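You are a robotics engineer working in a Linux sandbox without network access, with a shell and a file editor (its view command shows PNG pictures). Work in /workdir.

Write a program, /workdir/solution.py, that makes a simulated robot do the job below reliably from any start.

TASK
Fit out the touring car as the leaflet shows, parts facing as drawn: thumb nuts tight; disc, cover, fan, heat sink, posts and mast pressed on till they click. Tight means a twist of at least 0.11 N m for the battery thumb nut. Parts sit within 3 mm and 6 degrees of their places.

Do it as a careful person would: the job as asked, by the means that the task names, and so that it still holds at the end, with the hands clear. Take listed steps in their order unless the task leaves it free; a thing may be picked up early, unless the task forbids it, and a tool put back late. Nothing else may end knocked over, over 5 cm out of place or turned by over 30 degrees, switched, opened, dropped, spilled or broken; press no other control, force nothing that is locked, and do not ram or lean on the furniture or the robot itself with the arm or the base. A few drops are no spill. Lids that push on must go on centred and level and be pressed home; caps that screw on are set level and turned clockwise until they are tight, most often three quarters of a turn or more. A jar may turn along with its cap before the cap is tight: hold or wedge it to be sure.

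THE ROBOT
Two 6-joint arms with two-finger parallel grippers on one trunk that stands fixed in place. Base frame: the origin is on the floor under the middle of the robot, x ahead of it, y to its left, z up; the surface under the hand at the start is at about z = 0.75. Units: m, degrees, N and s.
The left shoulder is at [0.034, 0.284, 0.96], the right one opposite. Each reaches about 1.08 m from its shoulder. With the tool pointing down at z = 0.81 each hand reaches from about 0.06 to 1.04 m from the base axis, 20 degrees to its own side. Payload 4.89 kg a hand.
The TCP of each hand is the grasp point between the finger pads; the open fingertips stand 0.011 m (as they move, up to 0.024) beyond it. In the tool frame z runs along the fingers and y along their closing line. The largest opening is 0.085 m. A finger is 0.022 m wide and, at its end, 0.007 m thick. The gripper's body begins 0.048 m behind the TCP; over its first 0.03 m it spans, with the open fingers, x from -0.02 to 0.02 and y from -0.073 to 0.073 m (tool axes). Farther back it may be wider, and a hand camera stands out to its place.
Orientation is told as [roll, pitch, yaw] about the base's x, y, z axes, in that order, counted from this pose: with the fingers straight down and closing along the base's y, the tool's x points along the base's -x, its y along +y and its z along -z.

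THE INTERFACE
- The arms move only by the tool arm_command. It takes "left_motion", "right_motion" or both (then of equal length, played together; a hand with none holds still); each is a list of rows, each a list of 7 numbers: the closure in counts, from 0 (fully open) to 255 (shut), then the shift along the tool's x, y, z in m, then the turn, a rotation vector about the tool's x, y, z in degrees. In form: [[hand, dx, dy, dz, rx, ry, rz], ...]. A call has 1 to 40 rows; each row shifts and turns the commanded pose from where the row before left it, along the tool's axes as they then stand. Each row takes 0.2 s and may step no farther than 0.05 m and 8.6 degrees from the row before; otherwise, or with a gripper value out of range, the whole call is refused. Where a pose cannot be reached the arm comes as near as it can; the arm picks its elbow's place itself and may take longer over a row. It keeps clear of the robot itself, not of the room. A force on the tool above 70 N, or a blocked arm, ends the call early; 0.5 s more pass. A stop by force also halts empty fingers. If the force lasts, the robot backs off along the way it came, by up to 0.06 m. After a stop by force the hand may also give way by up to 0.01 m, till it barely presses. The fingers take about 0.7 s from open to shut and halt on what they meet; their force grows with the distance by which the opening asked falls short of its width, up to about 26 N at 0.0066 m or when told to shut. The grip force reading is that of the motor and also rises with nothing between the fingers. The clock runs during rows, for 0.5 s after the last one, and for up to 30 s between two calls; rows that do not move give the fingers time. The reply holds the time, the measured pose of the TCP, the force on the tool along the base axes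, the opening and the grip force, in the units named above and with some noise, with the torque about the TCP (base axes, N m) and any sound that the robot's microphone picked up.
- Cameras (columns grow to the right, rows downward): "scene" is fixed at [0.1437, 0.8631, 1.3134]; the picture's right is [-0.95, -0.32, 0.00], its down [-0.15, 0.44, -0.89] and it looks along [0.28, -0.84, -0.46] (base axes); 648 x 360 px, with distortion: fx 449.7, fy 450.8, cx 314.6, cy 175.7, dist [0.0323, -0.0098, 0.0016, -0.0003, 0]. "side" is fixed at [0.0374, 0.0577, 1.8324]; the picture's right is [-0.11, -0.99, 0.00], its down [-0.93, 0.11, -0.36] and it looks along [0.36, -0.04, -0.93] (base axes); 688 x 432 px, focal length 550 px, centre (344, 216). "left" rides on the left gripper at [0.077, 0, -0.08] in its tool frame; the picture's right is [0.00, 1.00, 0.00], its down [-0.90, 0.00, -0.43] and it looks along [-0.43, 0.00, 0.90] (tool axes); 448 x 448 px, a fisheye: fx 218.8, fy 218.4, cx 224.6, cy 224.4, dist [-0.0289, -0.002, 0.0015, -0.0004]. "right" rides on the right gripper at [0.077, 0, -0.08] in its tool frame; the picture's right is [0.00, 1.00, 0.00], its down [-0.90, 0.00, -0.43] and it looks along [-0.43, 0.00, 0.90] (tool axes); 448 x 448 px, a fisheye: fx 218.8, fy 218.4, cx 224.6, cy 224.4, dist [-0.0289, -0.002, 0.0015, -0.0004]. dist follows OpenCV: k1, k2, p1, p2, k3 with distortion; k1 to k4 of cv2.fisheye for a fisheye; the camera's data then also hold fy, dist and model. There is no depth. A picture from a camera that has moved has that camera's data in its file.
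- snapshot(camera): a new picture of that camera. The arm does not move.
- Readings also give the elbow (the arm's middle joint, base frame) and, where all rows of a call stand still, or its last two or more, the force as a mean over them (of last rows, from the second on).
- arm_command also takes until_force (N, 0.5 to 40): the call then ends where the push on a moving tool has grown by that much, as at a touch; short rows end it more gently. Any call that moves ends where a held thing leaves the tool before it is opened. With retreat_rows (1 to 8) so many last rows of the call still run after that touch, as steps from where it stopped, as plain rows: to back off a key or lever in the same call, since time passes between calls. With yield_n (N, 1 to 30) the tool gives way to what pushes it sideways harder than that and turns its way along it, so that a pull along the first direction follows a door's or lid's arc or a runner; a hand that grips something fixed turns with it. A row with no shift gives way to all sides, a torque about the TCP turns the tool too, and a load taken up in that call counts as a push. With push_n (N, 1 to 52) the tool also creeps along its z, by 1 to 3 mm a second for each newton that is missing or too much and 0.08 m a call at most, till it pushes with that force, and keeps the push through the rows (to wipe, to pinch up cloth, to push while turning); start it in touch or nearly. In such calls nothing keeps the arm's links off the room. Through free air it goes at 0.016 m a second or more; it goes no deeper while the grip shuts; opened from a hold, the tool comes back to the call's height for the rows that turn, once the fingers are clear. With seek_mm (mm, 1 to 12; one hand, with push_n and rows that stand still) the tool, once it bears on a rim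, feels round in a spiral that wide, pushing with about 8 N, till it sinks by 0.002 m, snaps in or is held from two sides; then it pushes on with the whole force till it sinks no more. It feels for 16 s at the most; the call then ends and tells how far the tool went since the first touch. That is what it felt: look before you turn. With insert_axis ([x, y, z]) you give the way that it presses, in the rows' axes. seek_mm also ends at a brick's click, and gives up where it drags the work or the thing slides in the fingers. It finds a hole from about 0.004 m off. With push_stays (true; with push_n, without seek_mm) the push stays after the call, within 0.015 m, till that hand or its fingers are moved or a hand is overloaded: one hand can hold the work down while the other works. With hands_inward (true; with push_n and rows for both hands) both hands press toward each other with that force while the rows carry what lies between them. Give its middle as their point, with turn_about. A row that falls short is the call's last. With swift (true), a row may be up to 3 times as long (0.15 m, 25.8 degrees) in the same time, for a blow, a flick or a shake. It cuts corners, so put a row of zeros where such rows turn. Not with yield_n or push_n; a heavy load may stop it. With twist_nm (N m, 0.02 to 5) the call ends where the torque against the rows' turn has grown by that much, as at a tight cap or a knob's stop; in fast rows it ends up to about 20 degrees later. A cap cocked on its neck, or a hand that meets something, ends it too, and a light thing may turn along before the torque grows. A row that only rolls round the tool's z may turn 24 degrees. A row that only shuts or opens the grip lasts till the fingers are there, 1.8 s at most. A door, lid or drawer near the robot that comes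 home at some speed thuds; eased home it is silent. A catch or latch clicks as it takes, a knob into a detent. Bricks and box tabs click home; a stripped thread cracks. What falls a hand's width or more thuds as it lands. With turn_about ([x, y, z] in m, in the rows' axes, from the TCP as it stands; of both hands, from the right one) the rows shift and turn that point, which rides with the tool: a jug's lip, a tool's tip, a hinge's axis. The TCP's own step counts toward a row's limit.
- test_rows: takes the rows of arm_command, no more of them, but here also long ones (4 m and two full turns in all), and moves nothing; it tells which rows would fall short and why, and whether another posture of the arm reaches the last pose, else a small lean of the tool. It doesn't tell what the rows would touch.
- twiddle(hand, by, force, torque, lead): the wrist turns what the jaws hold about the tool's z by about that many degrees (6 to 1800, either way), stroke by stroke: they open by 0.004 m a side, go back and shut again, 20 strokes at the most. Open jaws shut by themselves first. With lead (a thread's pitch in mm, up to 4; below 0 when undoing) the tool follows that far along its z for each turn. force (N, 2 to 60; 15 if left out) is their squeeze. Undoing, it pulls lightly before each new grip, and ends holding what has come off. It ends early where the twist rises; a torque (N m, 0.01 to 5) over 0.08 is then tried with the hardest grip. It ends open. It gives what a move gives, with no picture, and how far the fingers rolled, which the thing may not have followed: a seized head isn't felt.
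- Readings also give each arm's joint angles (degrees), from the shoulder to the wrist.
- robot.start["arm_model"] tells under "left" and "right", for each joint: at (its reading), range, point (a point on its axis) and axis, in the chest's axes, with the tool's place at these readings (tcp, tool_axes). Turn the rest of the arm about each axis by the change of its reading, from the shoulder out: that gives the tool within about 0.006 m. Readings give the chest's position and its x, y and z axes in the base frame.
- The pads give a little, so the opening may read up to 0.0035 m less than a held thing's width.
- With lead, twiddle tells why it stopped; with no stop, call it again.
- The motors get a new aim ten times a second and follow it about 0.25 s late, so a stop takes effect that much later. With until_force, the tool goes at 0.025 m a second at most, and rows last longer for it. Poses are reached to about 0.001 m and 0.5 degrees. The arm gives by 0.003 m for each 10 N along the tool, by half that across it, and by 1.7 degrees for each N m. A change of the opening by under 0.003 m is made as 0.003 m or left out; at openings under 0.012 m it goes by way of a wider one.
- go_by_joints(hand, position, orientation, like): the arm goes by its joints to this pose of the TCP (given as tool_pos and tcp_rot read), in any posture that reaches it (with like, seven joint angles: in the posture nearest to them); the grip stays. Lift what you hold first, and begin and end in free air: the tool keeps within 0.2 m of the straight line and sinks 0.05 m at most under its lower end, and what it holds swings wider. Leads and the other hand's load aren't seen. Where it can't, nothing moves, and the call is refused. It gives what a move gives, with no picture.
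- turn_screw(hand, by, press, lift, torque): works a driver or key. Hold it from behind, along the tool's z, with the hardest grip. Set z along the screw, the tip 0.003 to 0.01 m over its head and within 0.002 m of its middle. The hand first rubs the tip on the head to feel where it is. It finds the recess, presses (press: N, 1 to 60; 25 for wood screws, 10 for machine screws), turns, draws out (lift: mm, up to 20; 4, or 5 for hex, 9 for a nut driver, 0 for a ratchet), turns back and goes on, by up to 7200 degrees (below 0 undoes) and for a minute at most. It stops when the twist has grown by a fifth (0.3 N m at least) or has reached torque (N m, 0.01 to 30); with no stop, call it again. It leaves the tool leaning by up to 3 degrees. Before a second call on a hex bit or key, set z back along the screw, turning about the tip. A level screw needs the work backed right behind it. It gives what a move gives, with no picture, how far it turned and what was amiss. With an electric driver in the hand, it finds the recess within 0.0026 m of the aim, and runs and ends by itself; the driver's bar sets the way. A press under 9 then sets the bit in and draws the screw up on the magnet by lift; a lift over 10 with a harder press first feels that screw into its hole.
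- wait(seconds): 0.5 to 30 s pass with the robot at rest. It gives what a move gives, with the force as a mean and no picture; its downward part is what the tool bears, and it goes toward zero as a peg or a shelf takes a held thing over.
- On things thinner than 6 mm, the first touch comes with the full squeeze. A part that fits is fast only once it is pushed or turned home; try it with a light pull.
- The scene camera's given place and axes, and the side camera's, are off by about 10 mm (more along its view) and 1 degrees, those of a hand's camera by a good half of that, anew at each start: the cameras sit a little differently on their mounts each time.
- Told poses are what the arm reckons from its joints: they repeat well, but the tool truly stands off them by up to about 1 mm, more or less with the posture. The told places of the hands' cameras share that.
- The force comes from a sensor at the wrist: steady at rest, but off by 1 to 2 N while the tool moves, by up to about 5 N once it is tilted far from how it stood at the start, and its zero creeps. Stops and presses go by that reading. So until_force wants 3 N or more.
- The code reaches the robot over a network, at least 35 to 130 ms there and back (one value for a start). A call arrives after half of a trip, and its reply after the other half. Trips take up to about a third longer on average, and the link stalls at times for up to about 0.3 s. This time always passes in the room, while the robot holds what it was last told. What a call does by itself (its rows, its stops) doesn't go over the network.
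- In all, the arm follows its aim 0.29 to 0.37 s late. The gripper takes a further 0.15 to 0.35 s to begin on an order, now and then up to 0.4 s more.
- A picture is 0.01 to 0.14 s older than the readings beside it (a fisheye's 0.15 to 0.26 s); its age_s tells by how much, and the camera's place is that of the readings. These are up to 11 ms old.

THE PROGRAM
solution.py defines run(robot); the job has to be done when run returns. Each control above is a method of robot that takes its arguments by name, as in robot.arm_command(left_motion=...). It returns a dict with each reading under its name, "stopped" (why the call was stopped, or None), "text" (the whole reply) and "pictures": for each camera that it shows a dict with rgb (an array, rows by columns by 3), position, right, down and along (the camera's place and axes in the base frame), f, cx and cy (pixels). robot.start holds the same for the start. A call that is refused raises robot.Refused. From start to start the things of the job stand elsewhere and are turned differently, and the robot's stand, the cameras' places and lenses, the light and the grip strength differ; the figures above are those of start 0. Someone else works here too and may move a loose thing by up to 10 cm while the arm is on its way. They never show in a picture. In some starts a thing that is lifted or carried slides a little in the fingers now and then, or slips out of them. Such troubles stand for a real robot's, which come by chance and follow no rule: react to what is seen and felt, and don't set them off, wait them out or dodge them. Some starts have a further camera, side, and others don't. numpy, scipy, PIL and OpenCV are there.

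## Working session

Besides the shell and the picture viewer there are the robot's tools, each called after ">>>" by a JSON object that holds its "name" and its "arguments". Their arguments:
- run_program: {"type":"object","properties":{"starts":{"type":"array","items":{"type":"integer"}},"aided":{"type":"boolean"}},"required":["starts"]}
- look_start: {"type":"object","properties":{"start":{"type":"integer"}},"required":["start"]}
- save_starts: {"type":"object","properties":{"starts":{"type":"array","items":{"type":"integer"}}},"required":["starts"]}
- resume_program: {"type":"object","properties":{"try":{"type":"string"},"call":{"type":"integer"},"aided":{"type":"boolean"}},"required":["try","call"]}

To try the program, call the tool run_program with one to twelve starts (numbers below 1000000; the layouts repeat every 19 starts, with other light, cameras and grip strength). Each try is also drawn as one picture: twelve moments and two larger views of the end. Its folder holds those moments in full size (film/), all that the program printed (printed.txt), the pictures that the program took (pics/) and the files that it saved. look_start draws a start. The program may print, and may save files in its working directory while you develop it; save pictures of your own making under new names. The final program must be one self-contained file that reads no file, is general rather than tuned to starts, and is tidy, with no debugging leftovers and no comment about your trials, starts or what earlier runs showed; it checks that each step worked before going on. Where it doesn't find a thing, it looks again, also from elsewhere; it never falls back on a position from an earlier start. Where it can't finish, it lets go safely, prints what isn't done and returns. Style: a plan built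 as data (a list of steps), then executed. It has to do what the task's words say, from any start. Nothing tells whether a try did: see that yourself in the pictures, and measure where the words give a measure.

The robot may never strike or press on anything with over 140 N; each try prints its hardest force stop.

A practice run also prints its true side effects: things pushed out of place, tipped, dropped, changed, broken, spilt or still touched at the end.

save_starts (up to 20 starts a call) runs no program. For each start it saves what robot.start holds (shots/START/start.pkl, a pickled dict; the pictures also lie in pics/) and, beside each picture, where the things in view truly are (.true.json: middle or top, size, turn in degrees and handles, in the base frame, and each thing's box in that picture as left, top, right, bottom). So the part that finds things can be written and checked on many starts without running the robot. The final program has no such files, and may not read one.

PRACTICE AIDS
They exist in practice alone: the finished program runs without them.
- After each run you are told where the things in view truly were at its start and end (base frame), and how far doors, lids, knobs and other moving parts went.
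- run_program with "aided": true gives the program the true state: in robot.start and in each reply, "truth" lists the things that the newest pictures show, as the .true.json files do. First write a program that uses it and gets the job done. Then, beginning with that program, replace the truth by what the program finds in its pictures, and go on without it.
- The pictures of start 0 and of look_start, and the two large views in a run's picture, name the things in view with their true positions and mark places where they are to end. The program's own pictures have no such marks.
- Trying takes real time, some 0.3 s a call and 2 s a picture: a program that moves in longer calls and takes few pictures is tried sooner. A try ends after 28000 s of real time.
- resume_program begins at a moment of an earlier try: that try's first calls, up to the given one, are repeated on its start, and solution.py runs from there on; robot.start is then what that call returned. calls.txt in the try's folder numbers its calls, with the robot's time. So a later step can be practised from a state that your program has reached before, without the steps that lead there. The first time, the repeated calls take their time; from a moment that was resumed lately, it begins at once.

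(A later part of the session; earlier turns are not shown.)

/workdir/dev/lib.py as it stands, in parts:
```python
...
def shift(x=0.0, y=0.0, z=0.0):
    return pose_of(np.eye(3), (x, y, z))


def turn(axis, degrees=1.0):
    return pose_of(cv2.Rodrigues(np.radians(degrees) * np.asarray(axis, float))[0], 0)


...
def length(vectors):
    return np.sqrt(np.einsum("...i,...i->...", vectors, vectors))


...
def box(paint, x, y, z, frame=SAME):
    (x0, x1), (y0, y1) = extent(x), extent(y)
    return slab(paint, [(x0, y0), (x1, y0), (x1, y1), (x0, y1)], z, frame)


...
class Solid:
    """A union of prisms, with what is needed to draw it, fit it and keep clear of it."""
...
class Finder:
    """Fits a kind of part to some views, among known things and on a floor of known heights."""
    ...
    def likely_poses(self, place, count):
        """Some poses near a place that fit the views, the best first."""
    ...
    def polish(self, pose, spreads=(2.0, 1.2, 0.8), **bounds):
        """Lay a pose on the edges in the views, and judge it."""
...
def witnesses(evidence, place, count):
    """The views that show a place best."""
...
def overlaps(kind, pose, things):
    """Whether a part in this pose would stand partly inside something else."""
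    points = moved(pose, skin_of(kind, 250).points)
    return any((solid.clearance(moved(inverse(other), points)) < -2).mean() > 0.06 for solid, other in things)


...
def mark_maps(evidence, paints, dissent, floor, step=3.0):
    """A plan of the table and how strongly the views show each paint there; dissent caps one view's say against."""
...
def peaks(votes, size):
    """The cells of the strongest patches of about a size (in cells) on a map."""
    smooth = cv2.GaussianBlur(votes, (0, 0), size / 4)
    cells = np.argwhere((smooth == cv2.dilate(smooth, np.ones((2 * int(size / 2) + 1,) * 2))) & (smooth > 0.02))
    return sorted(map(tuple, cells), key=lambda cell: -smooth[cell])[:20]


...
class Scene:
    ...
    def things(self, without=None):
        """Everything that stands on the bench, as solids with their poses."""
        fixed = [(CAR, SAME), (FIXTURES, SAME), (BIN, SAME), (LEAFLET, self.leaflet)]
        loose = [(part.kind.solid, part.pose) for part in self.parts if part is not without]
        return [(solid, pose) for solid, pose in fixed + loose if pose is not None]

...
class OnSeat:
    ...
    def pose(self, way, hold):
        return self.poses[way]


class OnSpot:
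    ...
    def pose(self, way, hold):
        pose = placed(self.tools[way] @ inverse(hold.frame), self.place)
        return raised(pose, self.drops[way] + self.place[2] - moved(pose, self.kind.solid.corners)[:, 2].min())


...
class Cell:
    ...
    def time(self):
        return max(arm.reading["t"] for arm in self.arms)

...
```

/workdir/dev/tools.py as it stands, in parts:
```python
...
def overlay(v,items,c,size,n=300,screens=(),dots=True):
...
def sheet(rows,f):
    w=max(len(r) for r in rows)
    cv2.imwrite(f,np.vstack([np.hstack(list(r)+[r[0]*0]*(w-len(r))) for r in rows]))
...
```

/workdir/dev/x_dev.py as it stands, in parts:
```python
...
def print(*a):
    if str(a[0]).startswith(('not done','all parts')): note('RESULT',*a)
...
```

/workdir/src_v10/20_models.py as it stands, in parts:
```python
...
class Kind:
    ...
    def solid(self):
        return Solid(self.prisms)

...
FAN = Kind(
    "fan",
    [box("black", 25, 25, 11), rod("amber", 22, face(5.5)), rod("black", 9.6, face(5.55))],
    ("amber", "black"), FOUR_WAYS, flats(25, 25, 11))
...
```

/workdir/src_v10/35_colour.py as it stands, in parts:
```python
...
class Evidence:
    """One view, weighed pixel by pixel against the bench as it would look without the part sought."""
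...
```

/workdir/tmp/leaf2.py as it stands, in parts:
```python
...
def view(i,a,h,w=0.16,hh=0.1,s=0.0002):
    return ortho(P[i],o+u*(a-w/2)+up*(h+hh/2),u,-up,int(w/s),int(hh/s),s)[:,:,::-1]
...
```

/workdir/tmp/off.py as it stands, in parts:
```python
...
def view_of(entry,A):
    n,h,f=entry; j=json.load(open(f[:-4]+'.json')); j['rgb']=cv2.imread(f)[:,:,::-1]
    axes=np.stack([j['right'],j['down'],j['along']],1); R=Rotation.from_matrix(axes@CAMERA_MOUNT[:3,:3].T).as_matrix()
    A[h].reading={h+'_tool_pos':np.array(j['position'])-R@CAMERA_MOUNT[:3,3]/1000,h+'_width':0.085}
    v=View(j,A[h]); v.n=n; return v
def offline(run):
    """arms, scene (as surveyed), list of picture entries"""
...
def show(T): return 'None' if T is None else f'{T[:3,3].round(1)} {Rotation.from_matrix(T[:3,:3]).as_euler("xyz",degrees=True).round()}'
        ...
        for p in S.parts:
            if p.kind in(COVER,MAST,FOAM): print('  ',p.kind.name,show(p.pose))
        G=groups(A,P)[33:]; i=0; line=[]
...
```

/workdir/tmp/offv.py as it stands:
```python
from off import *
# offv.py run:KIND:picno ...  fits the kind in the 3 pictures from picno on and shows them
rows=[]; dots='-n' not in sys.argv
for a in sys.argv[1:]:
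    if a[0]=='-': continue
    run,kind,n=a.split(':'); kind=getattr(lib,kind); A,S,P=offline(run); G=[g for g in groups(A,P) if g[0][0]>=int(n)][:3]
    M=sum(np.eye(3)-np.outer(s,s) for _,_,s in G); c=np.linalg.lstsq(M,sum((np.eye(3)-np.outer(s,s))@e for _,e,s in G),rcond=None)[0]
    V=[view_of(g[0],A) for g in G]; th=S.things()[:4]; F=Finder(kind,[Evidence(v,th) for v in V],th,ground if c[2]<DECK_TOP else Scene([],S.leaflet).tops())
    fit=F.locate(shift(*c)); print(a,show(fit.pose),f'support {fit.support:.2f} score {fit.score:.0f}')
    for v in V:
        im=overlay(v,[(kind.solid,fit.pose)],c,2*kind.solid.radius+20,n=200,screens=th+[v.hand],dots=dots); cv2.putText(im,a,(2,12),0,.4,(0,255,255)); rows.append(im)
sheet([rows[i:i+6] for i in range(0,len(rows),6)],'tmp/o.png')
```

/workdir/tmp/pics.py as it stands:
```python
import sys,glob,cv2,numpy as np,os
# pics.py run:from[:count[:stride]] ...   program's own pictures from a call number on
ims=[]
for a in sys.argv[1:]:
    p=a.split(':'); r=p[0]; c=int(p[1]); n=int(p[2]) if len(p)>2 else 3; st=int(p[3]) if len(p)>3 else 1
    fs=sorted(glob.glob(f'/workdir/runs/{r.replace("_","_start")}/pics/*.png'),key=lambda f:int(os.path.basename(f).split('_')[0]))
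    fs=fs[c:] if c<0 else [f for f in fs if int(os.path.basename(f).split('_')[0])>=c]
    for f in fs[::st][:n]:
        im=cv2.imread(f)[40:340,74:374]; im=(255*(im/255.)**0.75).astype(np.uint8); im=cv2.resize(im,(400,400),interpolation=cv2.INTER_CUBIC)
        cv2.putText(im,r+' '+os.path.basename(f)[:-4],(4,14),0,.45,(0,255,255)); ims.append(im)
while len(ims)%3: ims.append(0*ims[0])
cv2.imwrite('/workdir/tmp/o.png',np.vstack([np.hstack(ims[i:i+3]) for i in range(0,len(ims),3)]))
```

View /workdir/tmp/o.png

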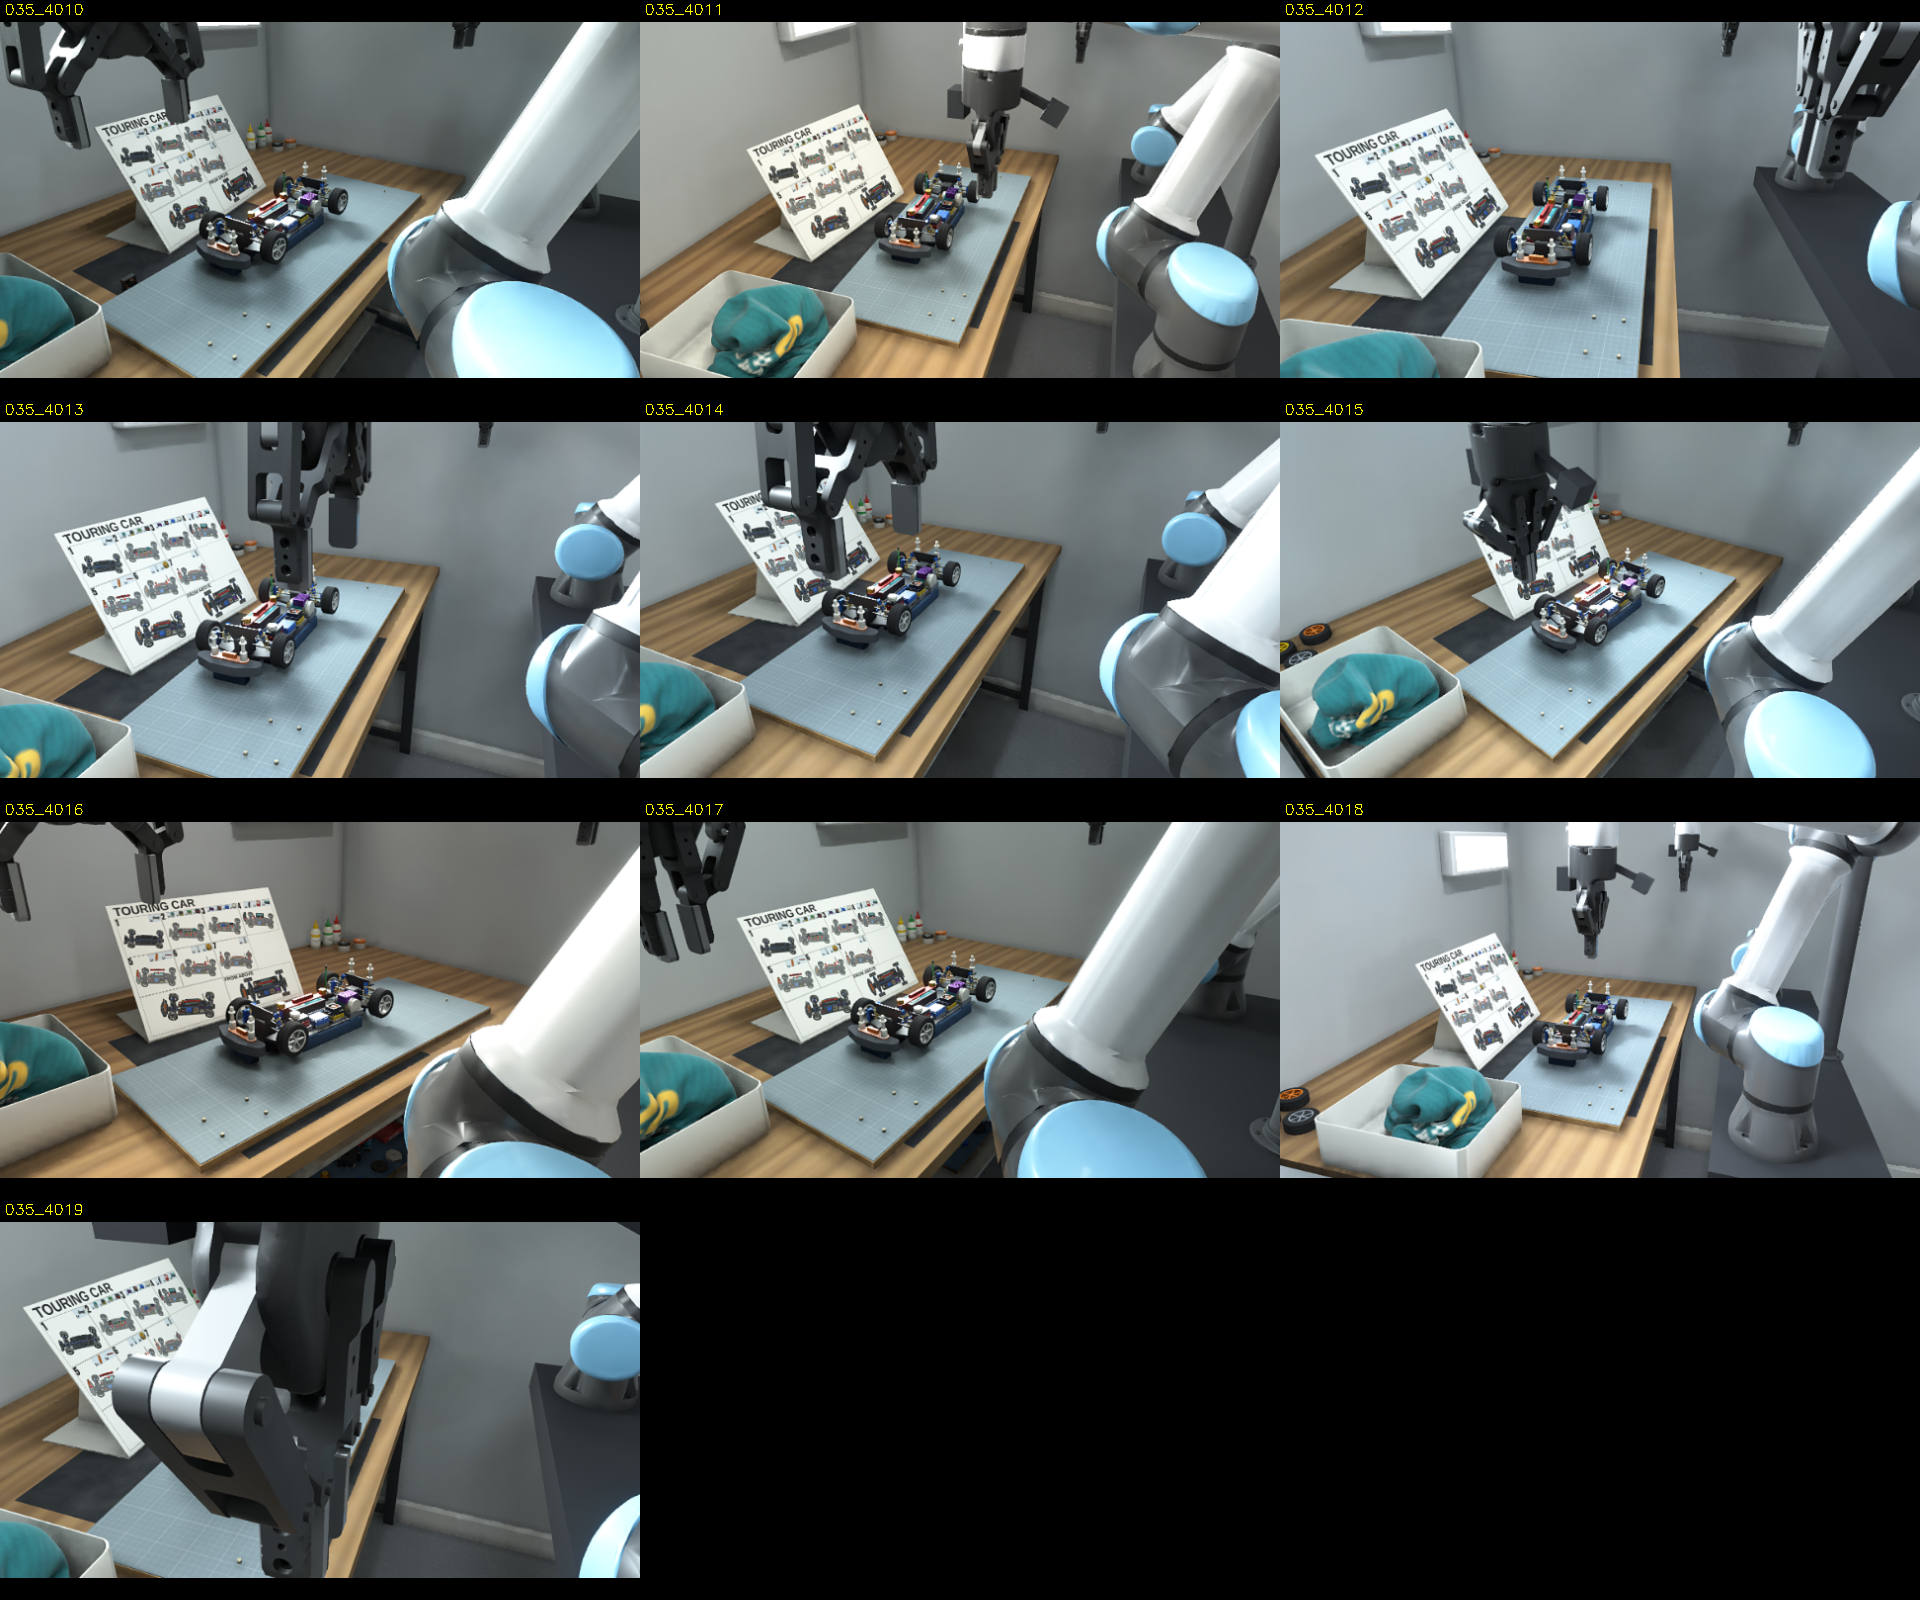

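```bash
cd /workdir; python3 - <<'E'
import cv2
im=cv2.imread('runs/035_start4019/film.png'); print(im.shape); h=im.shape[0]; cv2.imwrite('tmp/o1.png',im[int(h*0.55):])
E
sed -i 's/if p.kind in(COVER,MAST,FOAM)/if p.kind in(FAN,COVER,MAST,FOAM)/' tmp/off.py; ./py tmp/off.py 035_4010
```

```text
(1000, 1280, 3)
left agreement 0.76 bench [593.41  25.15 764.99]
right agreement 0.77 bench [592.98  25.58 765.37]
035_4010
   fan [-537.6 -404.3   -3.4] [ 26.   9. -34.]
   cover [279.  -21.3   6.3] [  1.  -0. -24.]
   foam bumper [150.3 167.7   9.7] [-0. -1. 90.]
   mast [-354.9  107.2   43.4] [-0.  0. -1.]
126r(-431,30,3) 159r(-73,32,46) 172l(257,-125,-6) 203l(340,34,10) 234l(-25,36,39) 244l(186,-120,1) 275l(340,34,8) 305l(21,37,37) 315l(204,97,20) 346l(73,36,49) 358r(-402,-65,1) 391r(-536,-399,0) ..............................................557r(-243,-240,17) 609l(-222,-244,-0) .........................701r(-106,-223,5) 729r(-103,-220,8) ....750r(-202,-34,47) ....772r(-140,-232,6) 800r(-138,-228,6) ....842l(-99,-198,-15) 855r(-78,-215,-5) 867l(278,-21,7) 899l(209,14,5) 930l(150,168,10) 967l(191,-0,38) 978r(-310,99,8) 992l(-312,99,9) 1023l(85,-36,35) 1034r(-222,40,13) 1064r(0,-33,41) 1075l(-29,99,7) 1107l(184,0,54) 1118r(-125,160,5) 1147r(0,-33,61) 1159l(-34,246,-10) 1188l(60,-33,68) 1210l(60,-33,62) 1221r(-195,124,5) 1252r(-60,-33,68) 1273r(-60,-33,63) 1282r(-355,108,44) 1315l(298,149,7) 1347l(311,4,8) 1378l(333,103,8) 1407l(185,-30,73) 1425l(-45,192,7) 1457l(-150,28,99) 1475l(123,237,-8) 1506l(-150,-28,99) 1524l(-77,-215,-3) 1538r(-80,-224,11) 1550l(-81,-215,-6) 1562r(-78,-214,-9) 1574l(-77,-215,-6) 1587r(-78,-215,-5) 1599l(-79,-215,-6)
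```

View /workdir/tmp/o1.png

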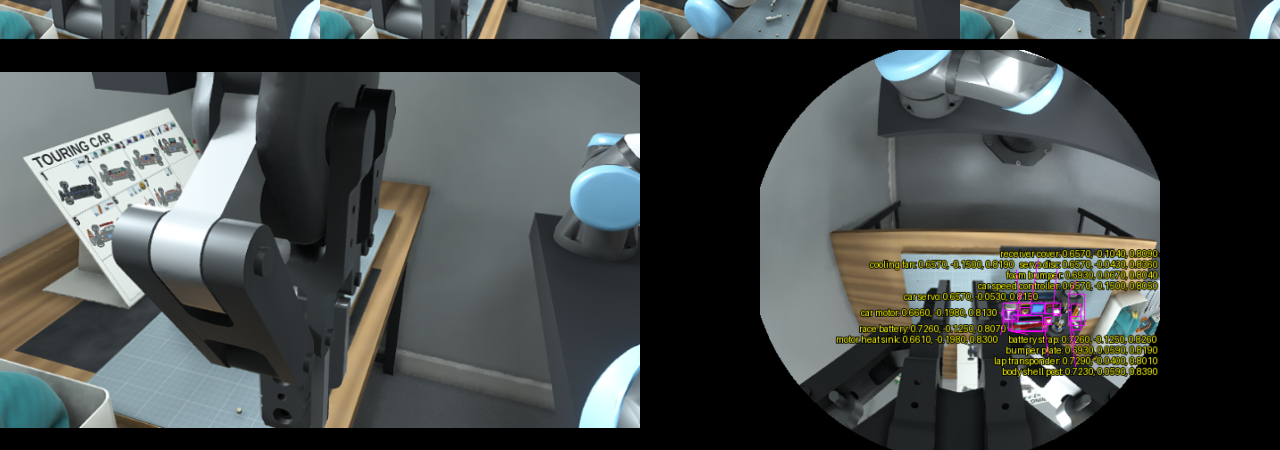

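```bash
cd /workdir; grep -n -A16 '^FAN' src/20_models.py; cat src/35_colour.py; cat > tmp/fan1.py <<'E'
from off import *
A,S,P=offline('035_4010'); c=np.array([308,-127,-4.])
rest=[e for e in P if e[0]>0]
V=[view_of(e,A) for h,n in(('left',18),('right',15)) for e in [e for e in rest if e[1]==h][:n]]
for p in S.parts:
    if p.kind is FAN: p.pose=None
ev=[Evidence(v,S.things()) for v in V]
W=witnesses(ev,c,5); F=Finder(FAN,W,S.things())
for i in range(3):
    fit=F.polish(F.likely_poses(c,5)[0],(1.5,0.8)); print(show(fit.pose),fit.support,fit.score,fit.odds,fit.pixels,fit.found,fit.edges)
rows=[[overlay(w.view,[(FAN.solid,fit.pose)],c,80,n=240,screens=S.things()+[w.view.hand],dots=d) for w in W] for d in (False,True)]
sheet(rows,'tmp/o.png')
for dissent in (2,1,0.4,0.2):
    plan,maps=mark_maps(ev,FAN.marks,dissent,ground)
    for paint in FAN.marks:
        pl=[plan[cell] for cell in peaks(maps[paint],FAN.solid.radius/3)]
        print(dissent,paint,[i for i,p in enumerate(pl) if length((p-c)[:2])<30],len(pl),[tuple(p[:2].astype(int).tolist()) for p in pl[:10]])
E
./py tmp/fan1.py
```

```text
126:FAN = Kind(
127-    "fan",
128-    [box("black", 25, 25, 11), rod("amber", 22, face(5.5)), rod("black", 9.6, face(5.55))],
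129-    ("amber", "black"), FOUR_WAYS, flats(25, 25, 11))
130-COVER = Kind(
131-    "cover",
132-    [box("blue", 37, 29, (4, 6.5))] + rim("blue", 31.4, 23.4, 2.8, (-6.5, 4)),
133-    ("blue",), TWO_WAYS, flats(37, 29, 13), twin=turn(X, 180))
134-DISC = Kind(
135-    "disc",
136-    [rod("white", 20, 9), rod("shade", 6, face(-4.5))],
137-    ("white",), ANY_WAY, rounds(20, 9) + flats(15, 15, 9, "z"))
138-FOAM = Kind(
139-    "foam bumper",
140-    [slab("foam", [(18, -25), (18, 25)] + arc(-5.6, 53.3, 12.6, 25, 180, 5) + arc(-5.6, -53.3, 12.6, 180, 335, 5),
141-          18)]
142-    + [rod("shade", 7, face(z), shift(-7.6, y)) for y in (30, -30) for z in (9, -9)],
# ---------------------------------------------------------------------------------------------
# Colours: how much likelier a pixel is to show a paint than whatever lies behind it
# ---------------------------------------------------------------------------------------------

# Each paint's red, green and blue as multiples of the board's in the same camera, how deeply it
# falls into shade, and its gloss.
PAINTS = {
    "amber": (1.18, 0.59, 0.22, 0.43, 0.17), "black": (0.30, 0.29, 0.28, 0.29, 0.16),
    "blue": (0.42, 0.74, 1.30, 0.23, 0.11), "brass": (1.63, 1.18, 0.35, 0.45, 0.18),
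    "coral": (1.38, 0.39, 0.31, 0.33, 0.17), "cream": (1.23, 1.11, 0.93, 0.31, 0.32),
    "foam": (0.70, 0.67, 0.69, 0.27, 0.06), "green": (0.38, 0.88, 0.48, 0.22, 0.19),
    "ivory": (1.23, 1.09, 0.97, 0.27, 0.48), "orange": (1.59, 0.82, 0.31, 0.17, 0.19),
    "purple": (0.60, 0.24, 0.73, 0.42, 0.07), "red": (1.50, 0.27, 0.23, 0.29, 0.09),
    "ruby": (1.29, 0.15, 0.08, 0.54, 0.21), "shade": (0.39, 0.33, 0.30, 0.63, 0.32),
    "steel": (0.96, 0.94, 0.84, 0.28, 0.38), "teal": (0.35, 1.03, 1.04, 0.26, 0.19),
    "white": (1.56, 1.42, 1.32, 0.21, 0.25), "yellow": (1.47, 1.15, 0.17, 0.42, 0.17),
}
GAMMA = 2.2
DAYLIGHT = np.array((1.08, 1.0, 0.95))
RANDOM = np.random.default_rng(0)


def colour_codes(colours):
    levels = np.clip(colours, 0, 255).astype(np.uint16) >> 3
    return levels[..., 0] << 10 | levels[..., 1] << 5 | levels[..., 2]


def density(colours):
    """How often each colour code turns up among some colours, smoothed."""
    counts = np.bincount(colour_codes(colours), minlength=1 << 15).astype(np.float32)
    return gaussian_filter(counts.reshape(32, 32, 32), 0.6, mode="nearest").ravel() / max(len(colours), 1)


class Backdrop:
    """What a view would show of the bench and some things: a coarse map of depth and of surface."""

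    CELL = 4
    SURFACES = OTHER, WOOD, MAT, BOARD, CAR, FIXTURE, LEAFLET = range(7)

    def __init__(self, view, things):
        rows, columns = (np.arange((self.CELL - 1) / 2, size, self.CELL) for size in view.rgb.shape[:2])
        pixels = np.stack(np.meshgrid(columns, rows), -1).reshape(-1, 2)
        rays = view.rays(pixels)
        on_board, on_table = (view.eye + rays * ((z - view.eye[2]) / np.minimum(rays[:, 2:], -1e-3))
                              for z in (0, TABLE_TOP))
        surfaces = np.select([within(on_board, BOARD), within(on_table, MAT), within(on_table, TABLE)],
                             [self.BOARD, self.MAT, self.WOOD], self.OTHER)
        depths = np.where(view.covers(pixels, 0.02), np.inf, 0)
        own = {CAR: self.CAR, FIXTURES: self.FIXTURE, LEAFLET: self.LEAFLET}
        for solid, pose in things + [view.hand]:
            eye, local = moved(inverse(pose), view.eye), rays @ pose[:3, :3]
            distance = np.concatenate([solid.cast(eye, band)[0] for band in np.array_split(local, 8)])
            surfaces[distance < depths] = own.get(solid, self.OTHER)
            depths = np.where(np.isfinite(distance) & (solid is BIN), 0, np.minimum(depths, distance))
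        self.surfaces = surfaces.reshape(len(rows), -1).astype(np.uint8)
        self.depths = depths.reshape(len(rows), -1).astype(np.float32)

    def full_size(self, cells):
        return np.repeat(np.repeat(cells, self.CELL, 0), self.CELL, 1)


class Palette:
    """How the paints and the bench's surfaces look in one camera, learnt from its own views."""

    def __init__(self, views, things):
        backdrops = [Backdrop(view, things) for view in views]
        colours = np.array([view.rgb[2::Backdrop.CELL, 2::Backdrop.CELL] for view in views])
        surfaces = np.array([np.where(backdrop.depths > 0, backdrop.surfaces, -1) for backdrop in backdrops])
        self.board = np.median(colours[surfaces == Backdrop.BOARD], 0)
        self.surfaces = []
        for surface in Backdrop.SURFACES:
            seen = colours[surfaces == surface]
            shaded = seen * RANDOM.uniform(0.5, 1.1, (len(seen), 1))
            self.surfaces.append(0.8 * density(seen) + 0.2 * density(shaded) + 1e-5)
        self.paints = np.array([self.painted(*paint) for paint in PAINTS.values()])

    def painted(self, red, green, blue, shading, gloss, count=20000):
        light = 1.25 * np.exp(-RANDOM.gamma(2, shading, (count, 1)))
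        shine = DAYLIGHT * RANDOM.gamma(2, gloss, (count, 1))
        tinted = light * (np.power((red, green, blue), GAMMA) + shine ** GAMMA) ** (1 / GAMMA)
        return density(self.board * tinted * RANDOM.lognormal(0, 0.03, (count, 3)) + RANDOM.normal(0, 4, (count, 3)))


def ridge_maps(rgb, count=8):
    """For edges that run in each of some directions, how near each pixel is to one: from 0 to 255."""
    image = cv2.GaussianBlur(rgb.astype(np.float32), (0, 0), 0.9)
    across, down = cv2.Sobel(image, -1, 1, 0, ksize=1), cv2.Sobel(image, -1, 0, 1, ksize=1)
    xx, xy, yy = (cv2.transform(a * b, np.ones((1, 3))) for a, b in ((across, across), (across, down), (down, down)))
    contrast = np.sqrt(xx + yy)
    sharp = np.maximum(contrast - 0.7 * cv2.blur(contrast, (7, 7)), 0) / (3 + 0.03 * image.mean(2))
    strength, heading = sharp ** 2 / (1 + sharp ** 2), np.arctan2(2 * xy, xx - yy) / 2
    maps = [strength * np.square(np.square(np.square(np.sin(heading - angle)))) for angle in
            np.float32(np.arange(count) * np.pi / count)]
    return np.uint8([np.minimum(cv2.GaussianBlur(m, (0, 0), 1.2) * 380, 255) for m in maps])


class Evidence:
    """One view, weighed pixel by pixel against the bench as it would look without the part sought."""

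    def __init__(self, view, things):
        self.view, self.palette, self.codes = view, view.arm.palette, colour_codes(view.rgb)
        backdrop, nearby = Backdrop(view, things), np.ones((3, 3), np.uint8)
        self.depths = backdrop.full_size(cv2.erode(backdrop.depths, nearby))
        self.usual = np.max([backdrop.full_size(cv2.dilate(np.uint8(backdrop.surfaces == surface), nearby))
                             * table[self.codes] for surface, table in enumerate(self.palette.surfaces)], 0)
        self.ridges = ridge_maps(view.rgb)

    def set_aside(self, solid, pose):
        """Leave out the pixels that a known part accounts for."""
        pixels = self.view.project(moved(pose, solid.cloud)).round().astype(np.int32)
        mask = cv2.fillConvexPoly(np.zeros(self.depths.shape, np.uint8), cv2.convexHull(pixels), 1)
        self.depths[cv2.dilate(mask, np.ones((3, 3), np.uint8)) > 0] = 0

    def lookup(self, points):
        """The points' pixels and their indices, whether the points can be seen, and their distances."""
        (height, width), pixels = self.codes.shape, self.view.project(points) + 0.5
        index = np.int32(pixels[..., 1].clip(0, height - 1)) * width + np.int32(pixels[..., 0].clip(0, width - 1))
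        eye = self.view.eye.astype(points.dtype)
        rays = points - eye
        distances, low = length(rays), points[..., 2] < -1
        seen = distances < self.depths.take(index) + 3
        seen[low] &= ~within(eye - rays[low] * (eye[2] / rays[low][:, 2:]), BOARD)
        return pixels, index, seen, distances

    def weigh(self, points, paints):
        """The log odds that points have these paints, whether they can be seen, and their distances."""
        _, index, seen, distances = self.lookup(points)
        odds = self.palette.paints[paints, self.codes.take(index)] / self.usual.take(index)
        return np.log(np.minimum(0.12 + odds, 20)), seen, distances

    def trace(self, points, runs):
        """How well short runs of edge show in the view, and their lengths there."""
        pixels, index, seen, _ = self.lookup(points)
        runs = self.view.project(points + runs) + 0.5 - pixels
        count = len(self.ridges)
        headings = np.int32(np.arctan2(runs[:, 1], runs[:, 0]) * (count / np.pi) + count + 0.5) % count
        return self.ridges.take(headings * self.codes.size + index) / 255, length(runs) * seen
[ 308.1 -126.    -4.2] [96. -0. -1.] 0.5411524923619012 57.100803972430725 7.16709531892252 1985.19088504671 120.86800220128042 213.3529437769802
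[ 308.6 -124.9   -2.7] [-5. 77. 84.] 0.0 26.46221967192315 -358.6104665662558 1879.4062792916725 119.18364727074596 223.61085203677527
[ 308.8 -124.9   -2.7] [-77.  -2.  -1.] 0.0 26.952594320732146 -371.2415816040005 1883.439592196355 119.39511152993683 223.2048010782173
2 amber [12] 20 [(-48, 88), (-57, -215), (-33, 238), (-18, 106), (-405, -83), (276, -113), (273, -137), (-543, -371), (213, 109), (213, -107)]
2 black [] 20 [(-534, -380), (105, 73), (138, -272), (150, 34), (129, -239), (126, 58), (162, -257), (156, -233), (-135, -50), (-168, -230)]
1 amber [12, 15] 20 [(-48, 88), (-57, -215), (-33, 238), (-18, 106), (-405, -83), (276, -113), (276, -134), (-543, -371), (213, 109), (213, -107)]
1 black [] 20 [(-534, -380), (105, 73), (138, -272), (150, 34), (129, -239), (126, 58), (162, -257), (156, -233), (-135, -50), (-168, -230)]
0.4 amber [11, 13] 20 [(-48, 88), (-57, -212), (-33, 238), (-18, 106), (-405, -83), (276, -113), (213, 109), (213, -107), (-543, -371), (-405, 37)]
0.4 black [] 20 [(-534, -380), (105, 73), (138, -272), (150, 34), (129, -239), (126, 58), (-135, -44), (162, -257), (156, -233), (-171, -230)]
0.2 amber [9, 13] 20 [(-48, 88), (-57, -212), (-33, 235), (-18, 106), (279, -113), (-405, -83), (-405, 37), (210, 112), (213, -107), (300, -131)]
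0.2 black [] 20 [(-534, -380), (105, 73), (138, -272), (150, 34), (129, -239), (-135, -44), (126, 58), (162, -257), (156, -233), (-96, -215)]
```

View /workdir/tmp/o.png

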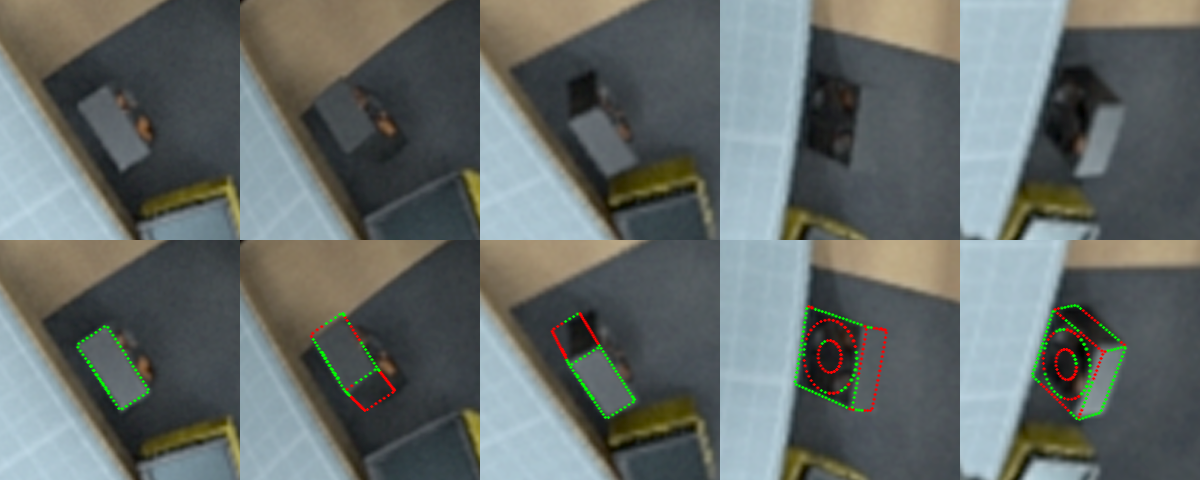

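```bash
cd /workdir; grep -n -B1 -A6 '^LEAFLET' src/20_models.py; grep -n '^TABLE\|^MAT\|^BOARD' src/*.py; ./py tmp/offv.py 035_4010:FAN:391 035_4010:FAN:557 035_4010:FAN:609 035_4010:FAN:701 035_4010:FAN:772 035_4010:FAN:855 035_4010:FAN:1524 035_4010:FAN:1587; cp tmp/o.png tmp/o1.png; ./py tmp/pics.py 035_4010:391:1 035_4010:557:1 035_4010:701:1 035_4010:772:1 035_4010:855:1 035_4010:1524:1
```

```text
232-            step=6)
233:LEAFLET = Solid([box("white", 420, (0, 297), (-3, 0), shift(z=1) @ turn(Z, 180) @ turn(X, 61)),
234-                 box("white", 420, (-194, -4), (-3, 0))], step=6)
235-WALL = Solid([box("white", (WALL_X - 1, WALL_X), (-600, 400), (TABLE_TOP, 400))], step=10)
236-BOARD_TOP = Solid([box("board", *BOARD, (-0.1, 0))], step=6)
237-BAY_TOPS = Solid(
238-    [box(paint, long + BAY_PLAY + grow, wide + BAY_PLAY + grow, (top - 0.1, top + lift), shift(x, y))
239-     for x, y, long, wide, top in BAYS for paint, grow, lift in (("steel", 2 * BAY_WALL, 0), ("dark", 0, 0.02))],
src/20_models.py:188:TABLE_TOP, DECK_TOP, WALL_X = -16.0, 29.0, -660.0
src/20_models.py:189:BOARD = (-399, 399), (-106, 202)
src/20_models.py:190:MAT = (-115, 335), (-276, 223)
src/20_models.py:191:TABLE = (-660, 660), (-600, 263)
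src/20_models.py:236:BOARD_TOP = Solid([box("board", *BOARD, (-0.1, 0))], step=6)
src/55_calibration.py:5:BOARD_HEIGHT = 766.0
035_4010:FAN:391 [-535.3 -411.1   10.7] [-175.   -9.   94.] support 0.28 score 732
035_4010:FAN:557 [-213.4 -246.    -4.1] [169. -41.  10.] support 0.33 score 17
035_4010:FAN:609 [-213.9 -241.7   -1.2] [131. -84. -39.] support 0.00 score 14
035_4010:FAN:701 [ -97.5 -219.     6.1] [-102.   15.    5.] support 0.51 score 39
035_4010:FAN:772 [-135.3 -227.5    9. ] [-134.   -2.    8.] support 0.55 score 77
035_4010:FAN:855 [ -81.9 -215.    -2.4] [-137.   10.    1.] support 0.55 score 46
035_4010:FAN:1524 [ -78.3 -214.    -3.2] [-135.    1.    9.] support 0.47 score 48
035_4010:FAN:1587 [ -78.2 -214.7   -5.2] [-178.   52.  -79.] support 0.62 score 58
```

View /workdir/tmp/o1.png

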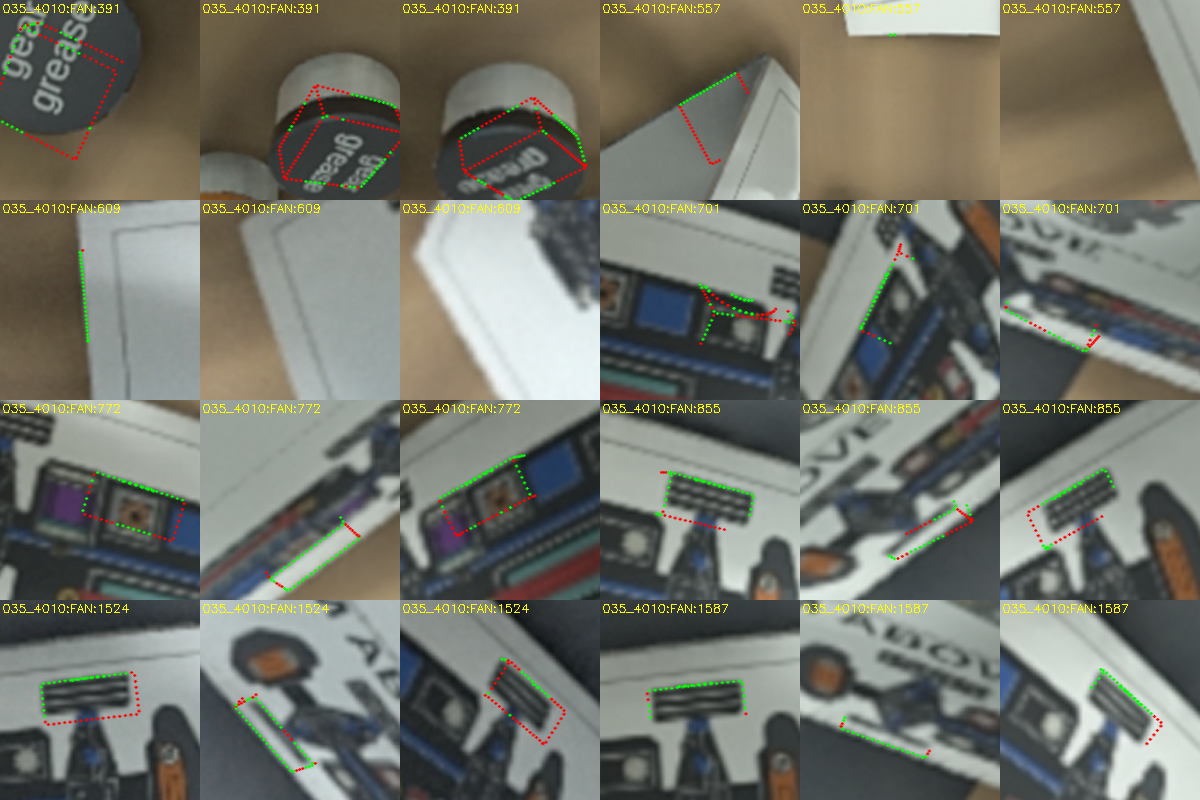

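View /workdir/tmp/o.png

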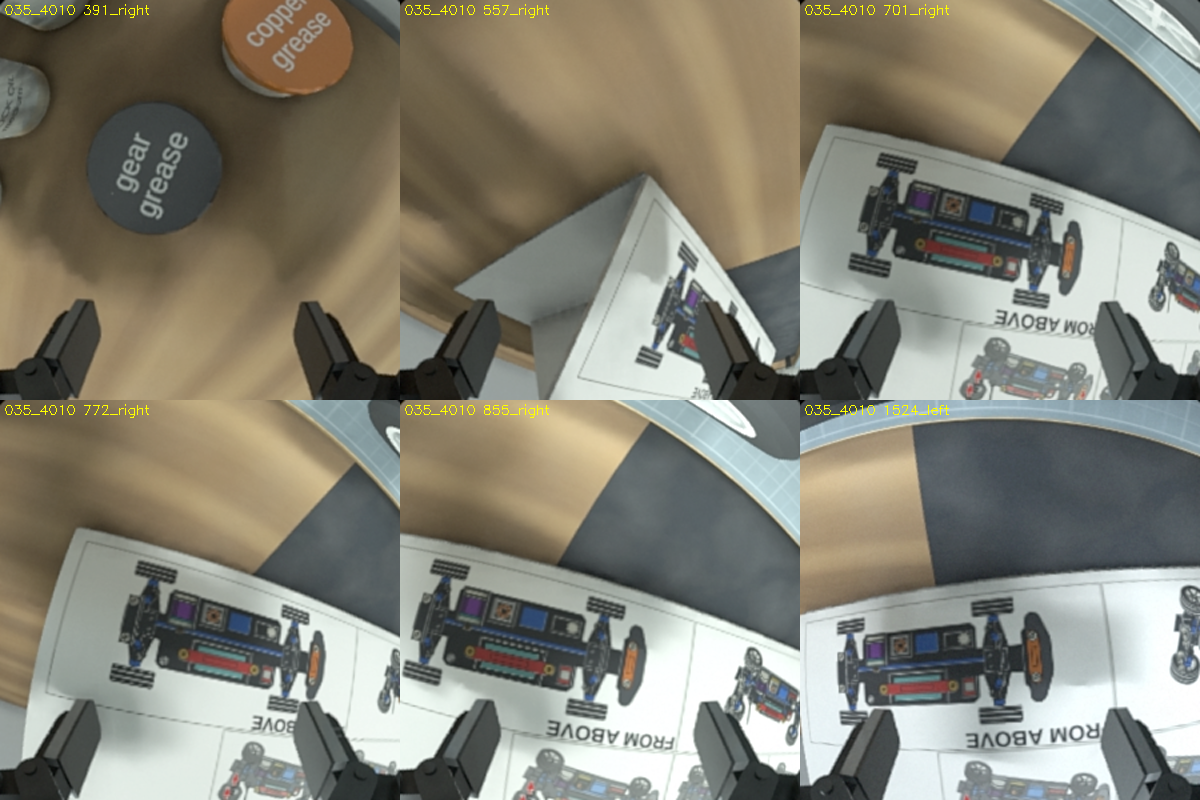

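```bash
cd /workdir; cat > tmp/cand.py <<'E'
from off import *
import time
UNDER=Solid([box("white",420,(0,297),(-80,-3),shift(z=1)@turn(Z,180)@turn(X,61))],step=20)
for a in sys.argv[1:]:
    run,ks=a.split(':'); A,S,P=offline(run); rest=[e for e in P if e[0]>0]
    V=[view_of(e,A) for h,n in(('left',18),('right',15)) for e in [e for e in rest if e[1]==h][6:n]]
    for k in ks.split(','):
        t=time.time(); kind=getattr(lib,k); part=next(p for p in S.parts if p.kind is kind); true=part.pose
        if run=='035_4010' and kind is FAN: true=shift(308,-127,-4)
        part.pose=None; th=S.things(); ev=[Evidence(v,th) for v in V]; tried=[]; out=[]
        for dissent,seeds in((2,8),(1,6),(0.2,8)):
            plan,maps=mark_maps(ev,kind.marks,dissent,ground)
            for paint in kind.marks:
                pl=[plan[c] for c in peaks(maps[paint],kind.solid.radius/3)]
                for p in [p for p in pl if all(length(p-q)>9 for q in tried)][:seeds]:
                    tried.append(p); F=Finder(kind,witnesses(ev,p,5),th)
                    if not F.evidence: continue
                    f=F.polish(F.likely_poses(p,5)[0],(1.5,0.8))
                    tag='TRUE' if length((f.pose-true)[:3,3])<6 else 'near' if length((f.pose-true)[:3,3])<25 else 'ovl' if overlaps(kind,f.pose,th) else 'leaf' if overlaps(kind,f.pose,[(UNDER,S.leaflet)]) else 'MIR'
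                    out.append((f.found/(f.edges+10),f.odds/(f.pixels+1),tag,len(tried),f.pose[:3,3].round(),f.edges))
        part.pose=true
        print(run,k,true[:3,3].round(),len(tried),f'{time.time()-t:.0f}s')
        for s,o,tag,n,p,e in sorted(out,key=lambda r:-r[0]):
            if tag=='TRUE' or s>0.33 and o>-0.6 and tag!='ovl': print(f'   {tag:5}{s:.2f} {o:5.2f} #{n} {p} e{e:.0f}',flush=True)
E
timeout 560 ./all2 tmp/cand.py "035_4010:FAN,SERVO,FOAM,CONTROLLER" "033_4001:FAN,SERVO,FOAM,CONTROLLER"
```

```text
035_4010 FAN [ 308. -127.   -4.] 40 14s
   TRUE 0.51 -0.19 #30 [ 309. -125.   -3.] e223
   MIR  0.50 -0.54 #20 [-408.   11.    8.] e86
   MIR  0.46  0.14 #5 [ 259. -128.    4.] e137
   MIR  0.45  0.82 #28 [-593. -378.    4.] e22
   MIR  0.44  1.08 #9 [-538. -412.  -13.] e43
   MIR  0.42  1.26 #7 [-533. -377.   14.] e24
   near 0.39 -0.27 #21 [ 311. -117.    8.] e228
   MIR  0.36 -0.55 #39 [159. 195.  17.] e236
   MIR  0.36 -0.34 #4 [ 261. -116.   10.] e190
035_4010 SERVO [204.  98.  21.] 20 9s
   TRUE 0.63  1.98 #2 [204.  98.  21.] e529
   MIR  0.42  0.91 #6 [-542. -409.    4.] e81
   MIR  0.33 -0.51 #10 [ 313. -124.   14.] e224
035_4010 FOAM [150. 168.  10.] 21 8s
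   TRUE 0.71  0.45 #1 [150. 168.  10.] e431
   leaf 0.54  0.23 #11 [-139. -233.   12.] e52
   MIR  0.48  1.85 #2 [-541. -411.   12.] e31
   MIR  0.42 -0.06 #21 [-373.  271.   -1.] e183
035_4010 CONTROLLER [ 257. -125.   -7.] 21 10s
   TRUE 0.60  0.37 #1 [ 257. -125.   -7.] e433
   TRUE 0.59  0.37 #9 [ 257. -125.   -7.] e442
   MIR  0.37  1.54 #6 [-534. -393.   11.] e74
033_4001 FAN [ 310. -144.  -11.] 38 13s
   TRUE 0.52  0.95 #1 [ 310. -144.  -11.] e350
   MIR  0.36 -0.35 #8 [-74. 212.  -6.] e128
033_4001 SERVO [ 125. -127.    4.] 22 10s
   MIR  0.42 -0.18 #1 [-295.  181.   14.] e438
   MIR  0.41 -0.32 #2 [-257.  183.   14.] e492
   TRUE 0.38  0.46 #3 [ 124. -127.    7.] e371
033_4001 FOAM [165. 162.  10.] 22 9s
   TRUE 0.70  1.03 #1 [165. 162.  10.] e471
   TRUE 0.68  1.05 #15 [165. 162.   9.] e437
   MIR  0.34 -0.45 #19 [-211.  269.    3.] e268
   MIR  0.33 -0.42 #11 [-200.  269.    3.] e275
   MIR  0.33 -0.05 #13 [-402.  270.    1.] e271
033_4001 CONTROLLER [  53. -119.    2.] 22 11s
   TRUE 0.55  0.56 #1 [  54. -120.    3.] e276
   MIR  0.38 -0.45 #6 [ 147. -113.   11.] e80
```

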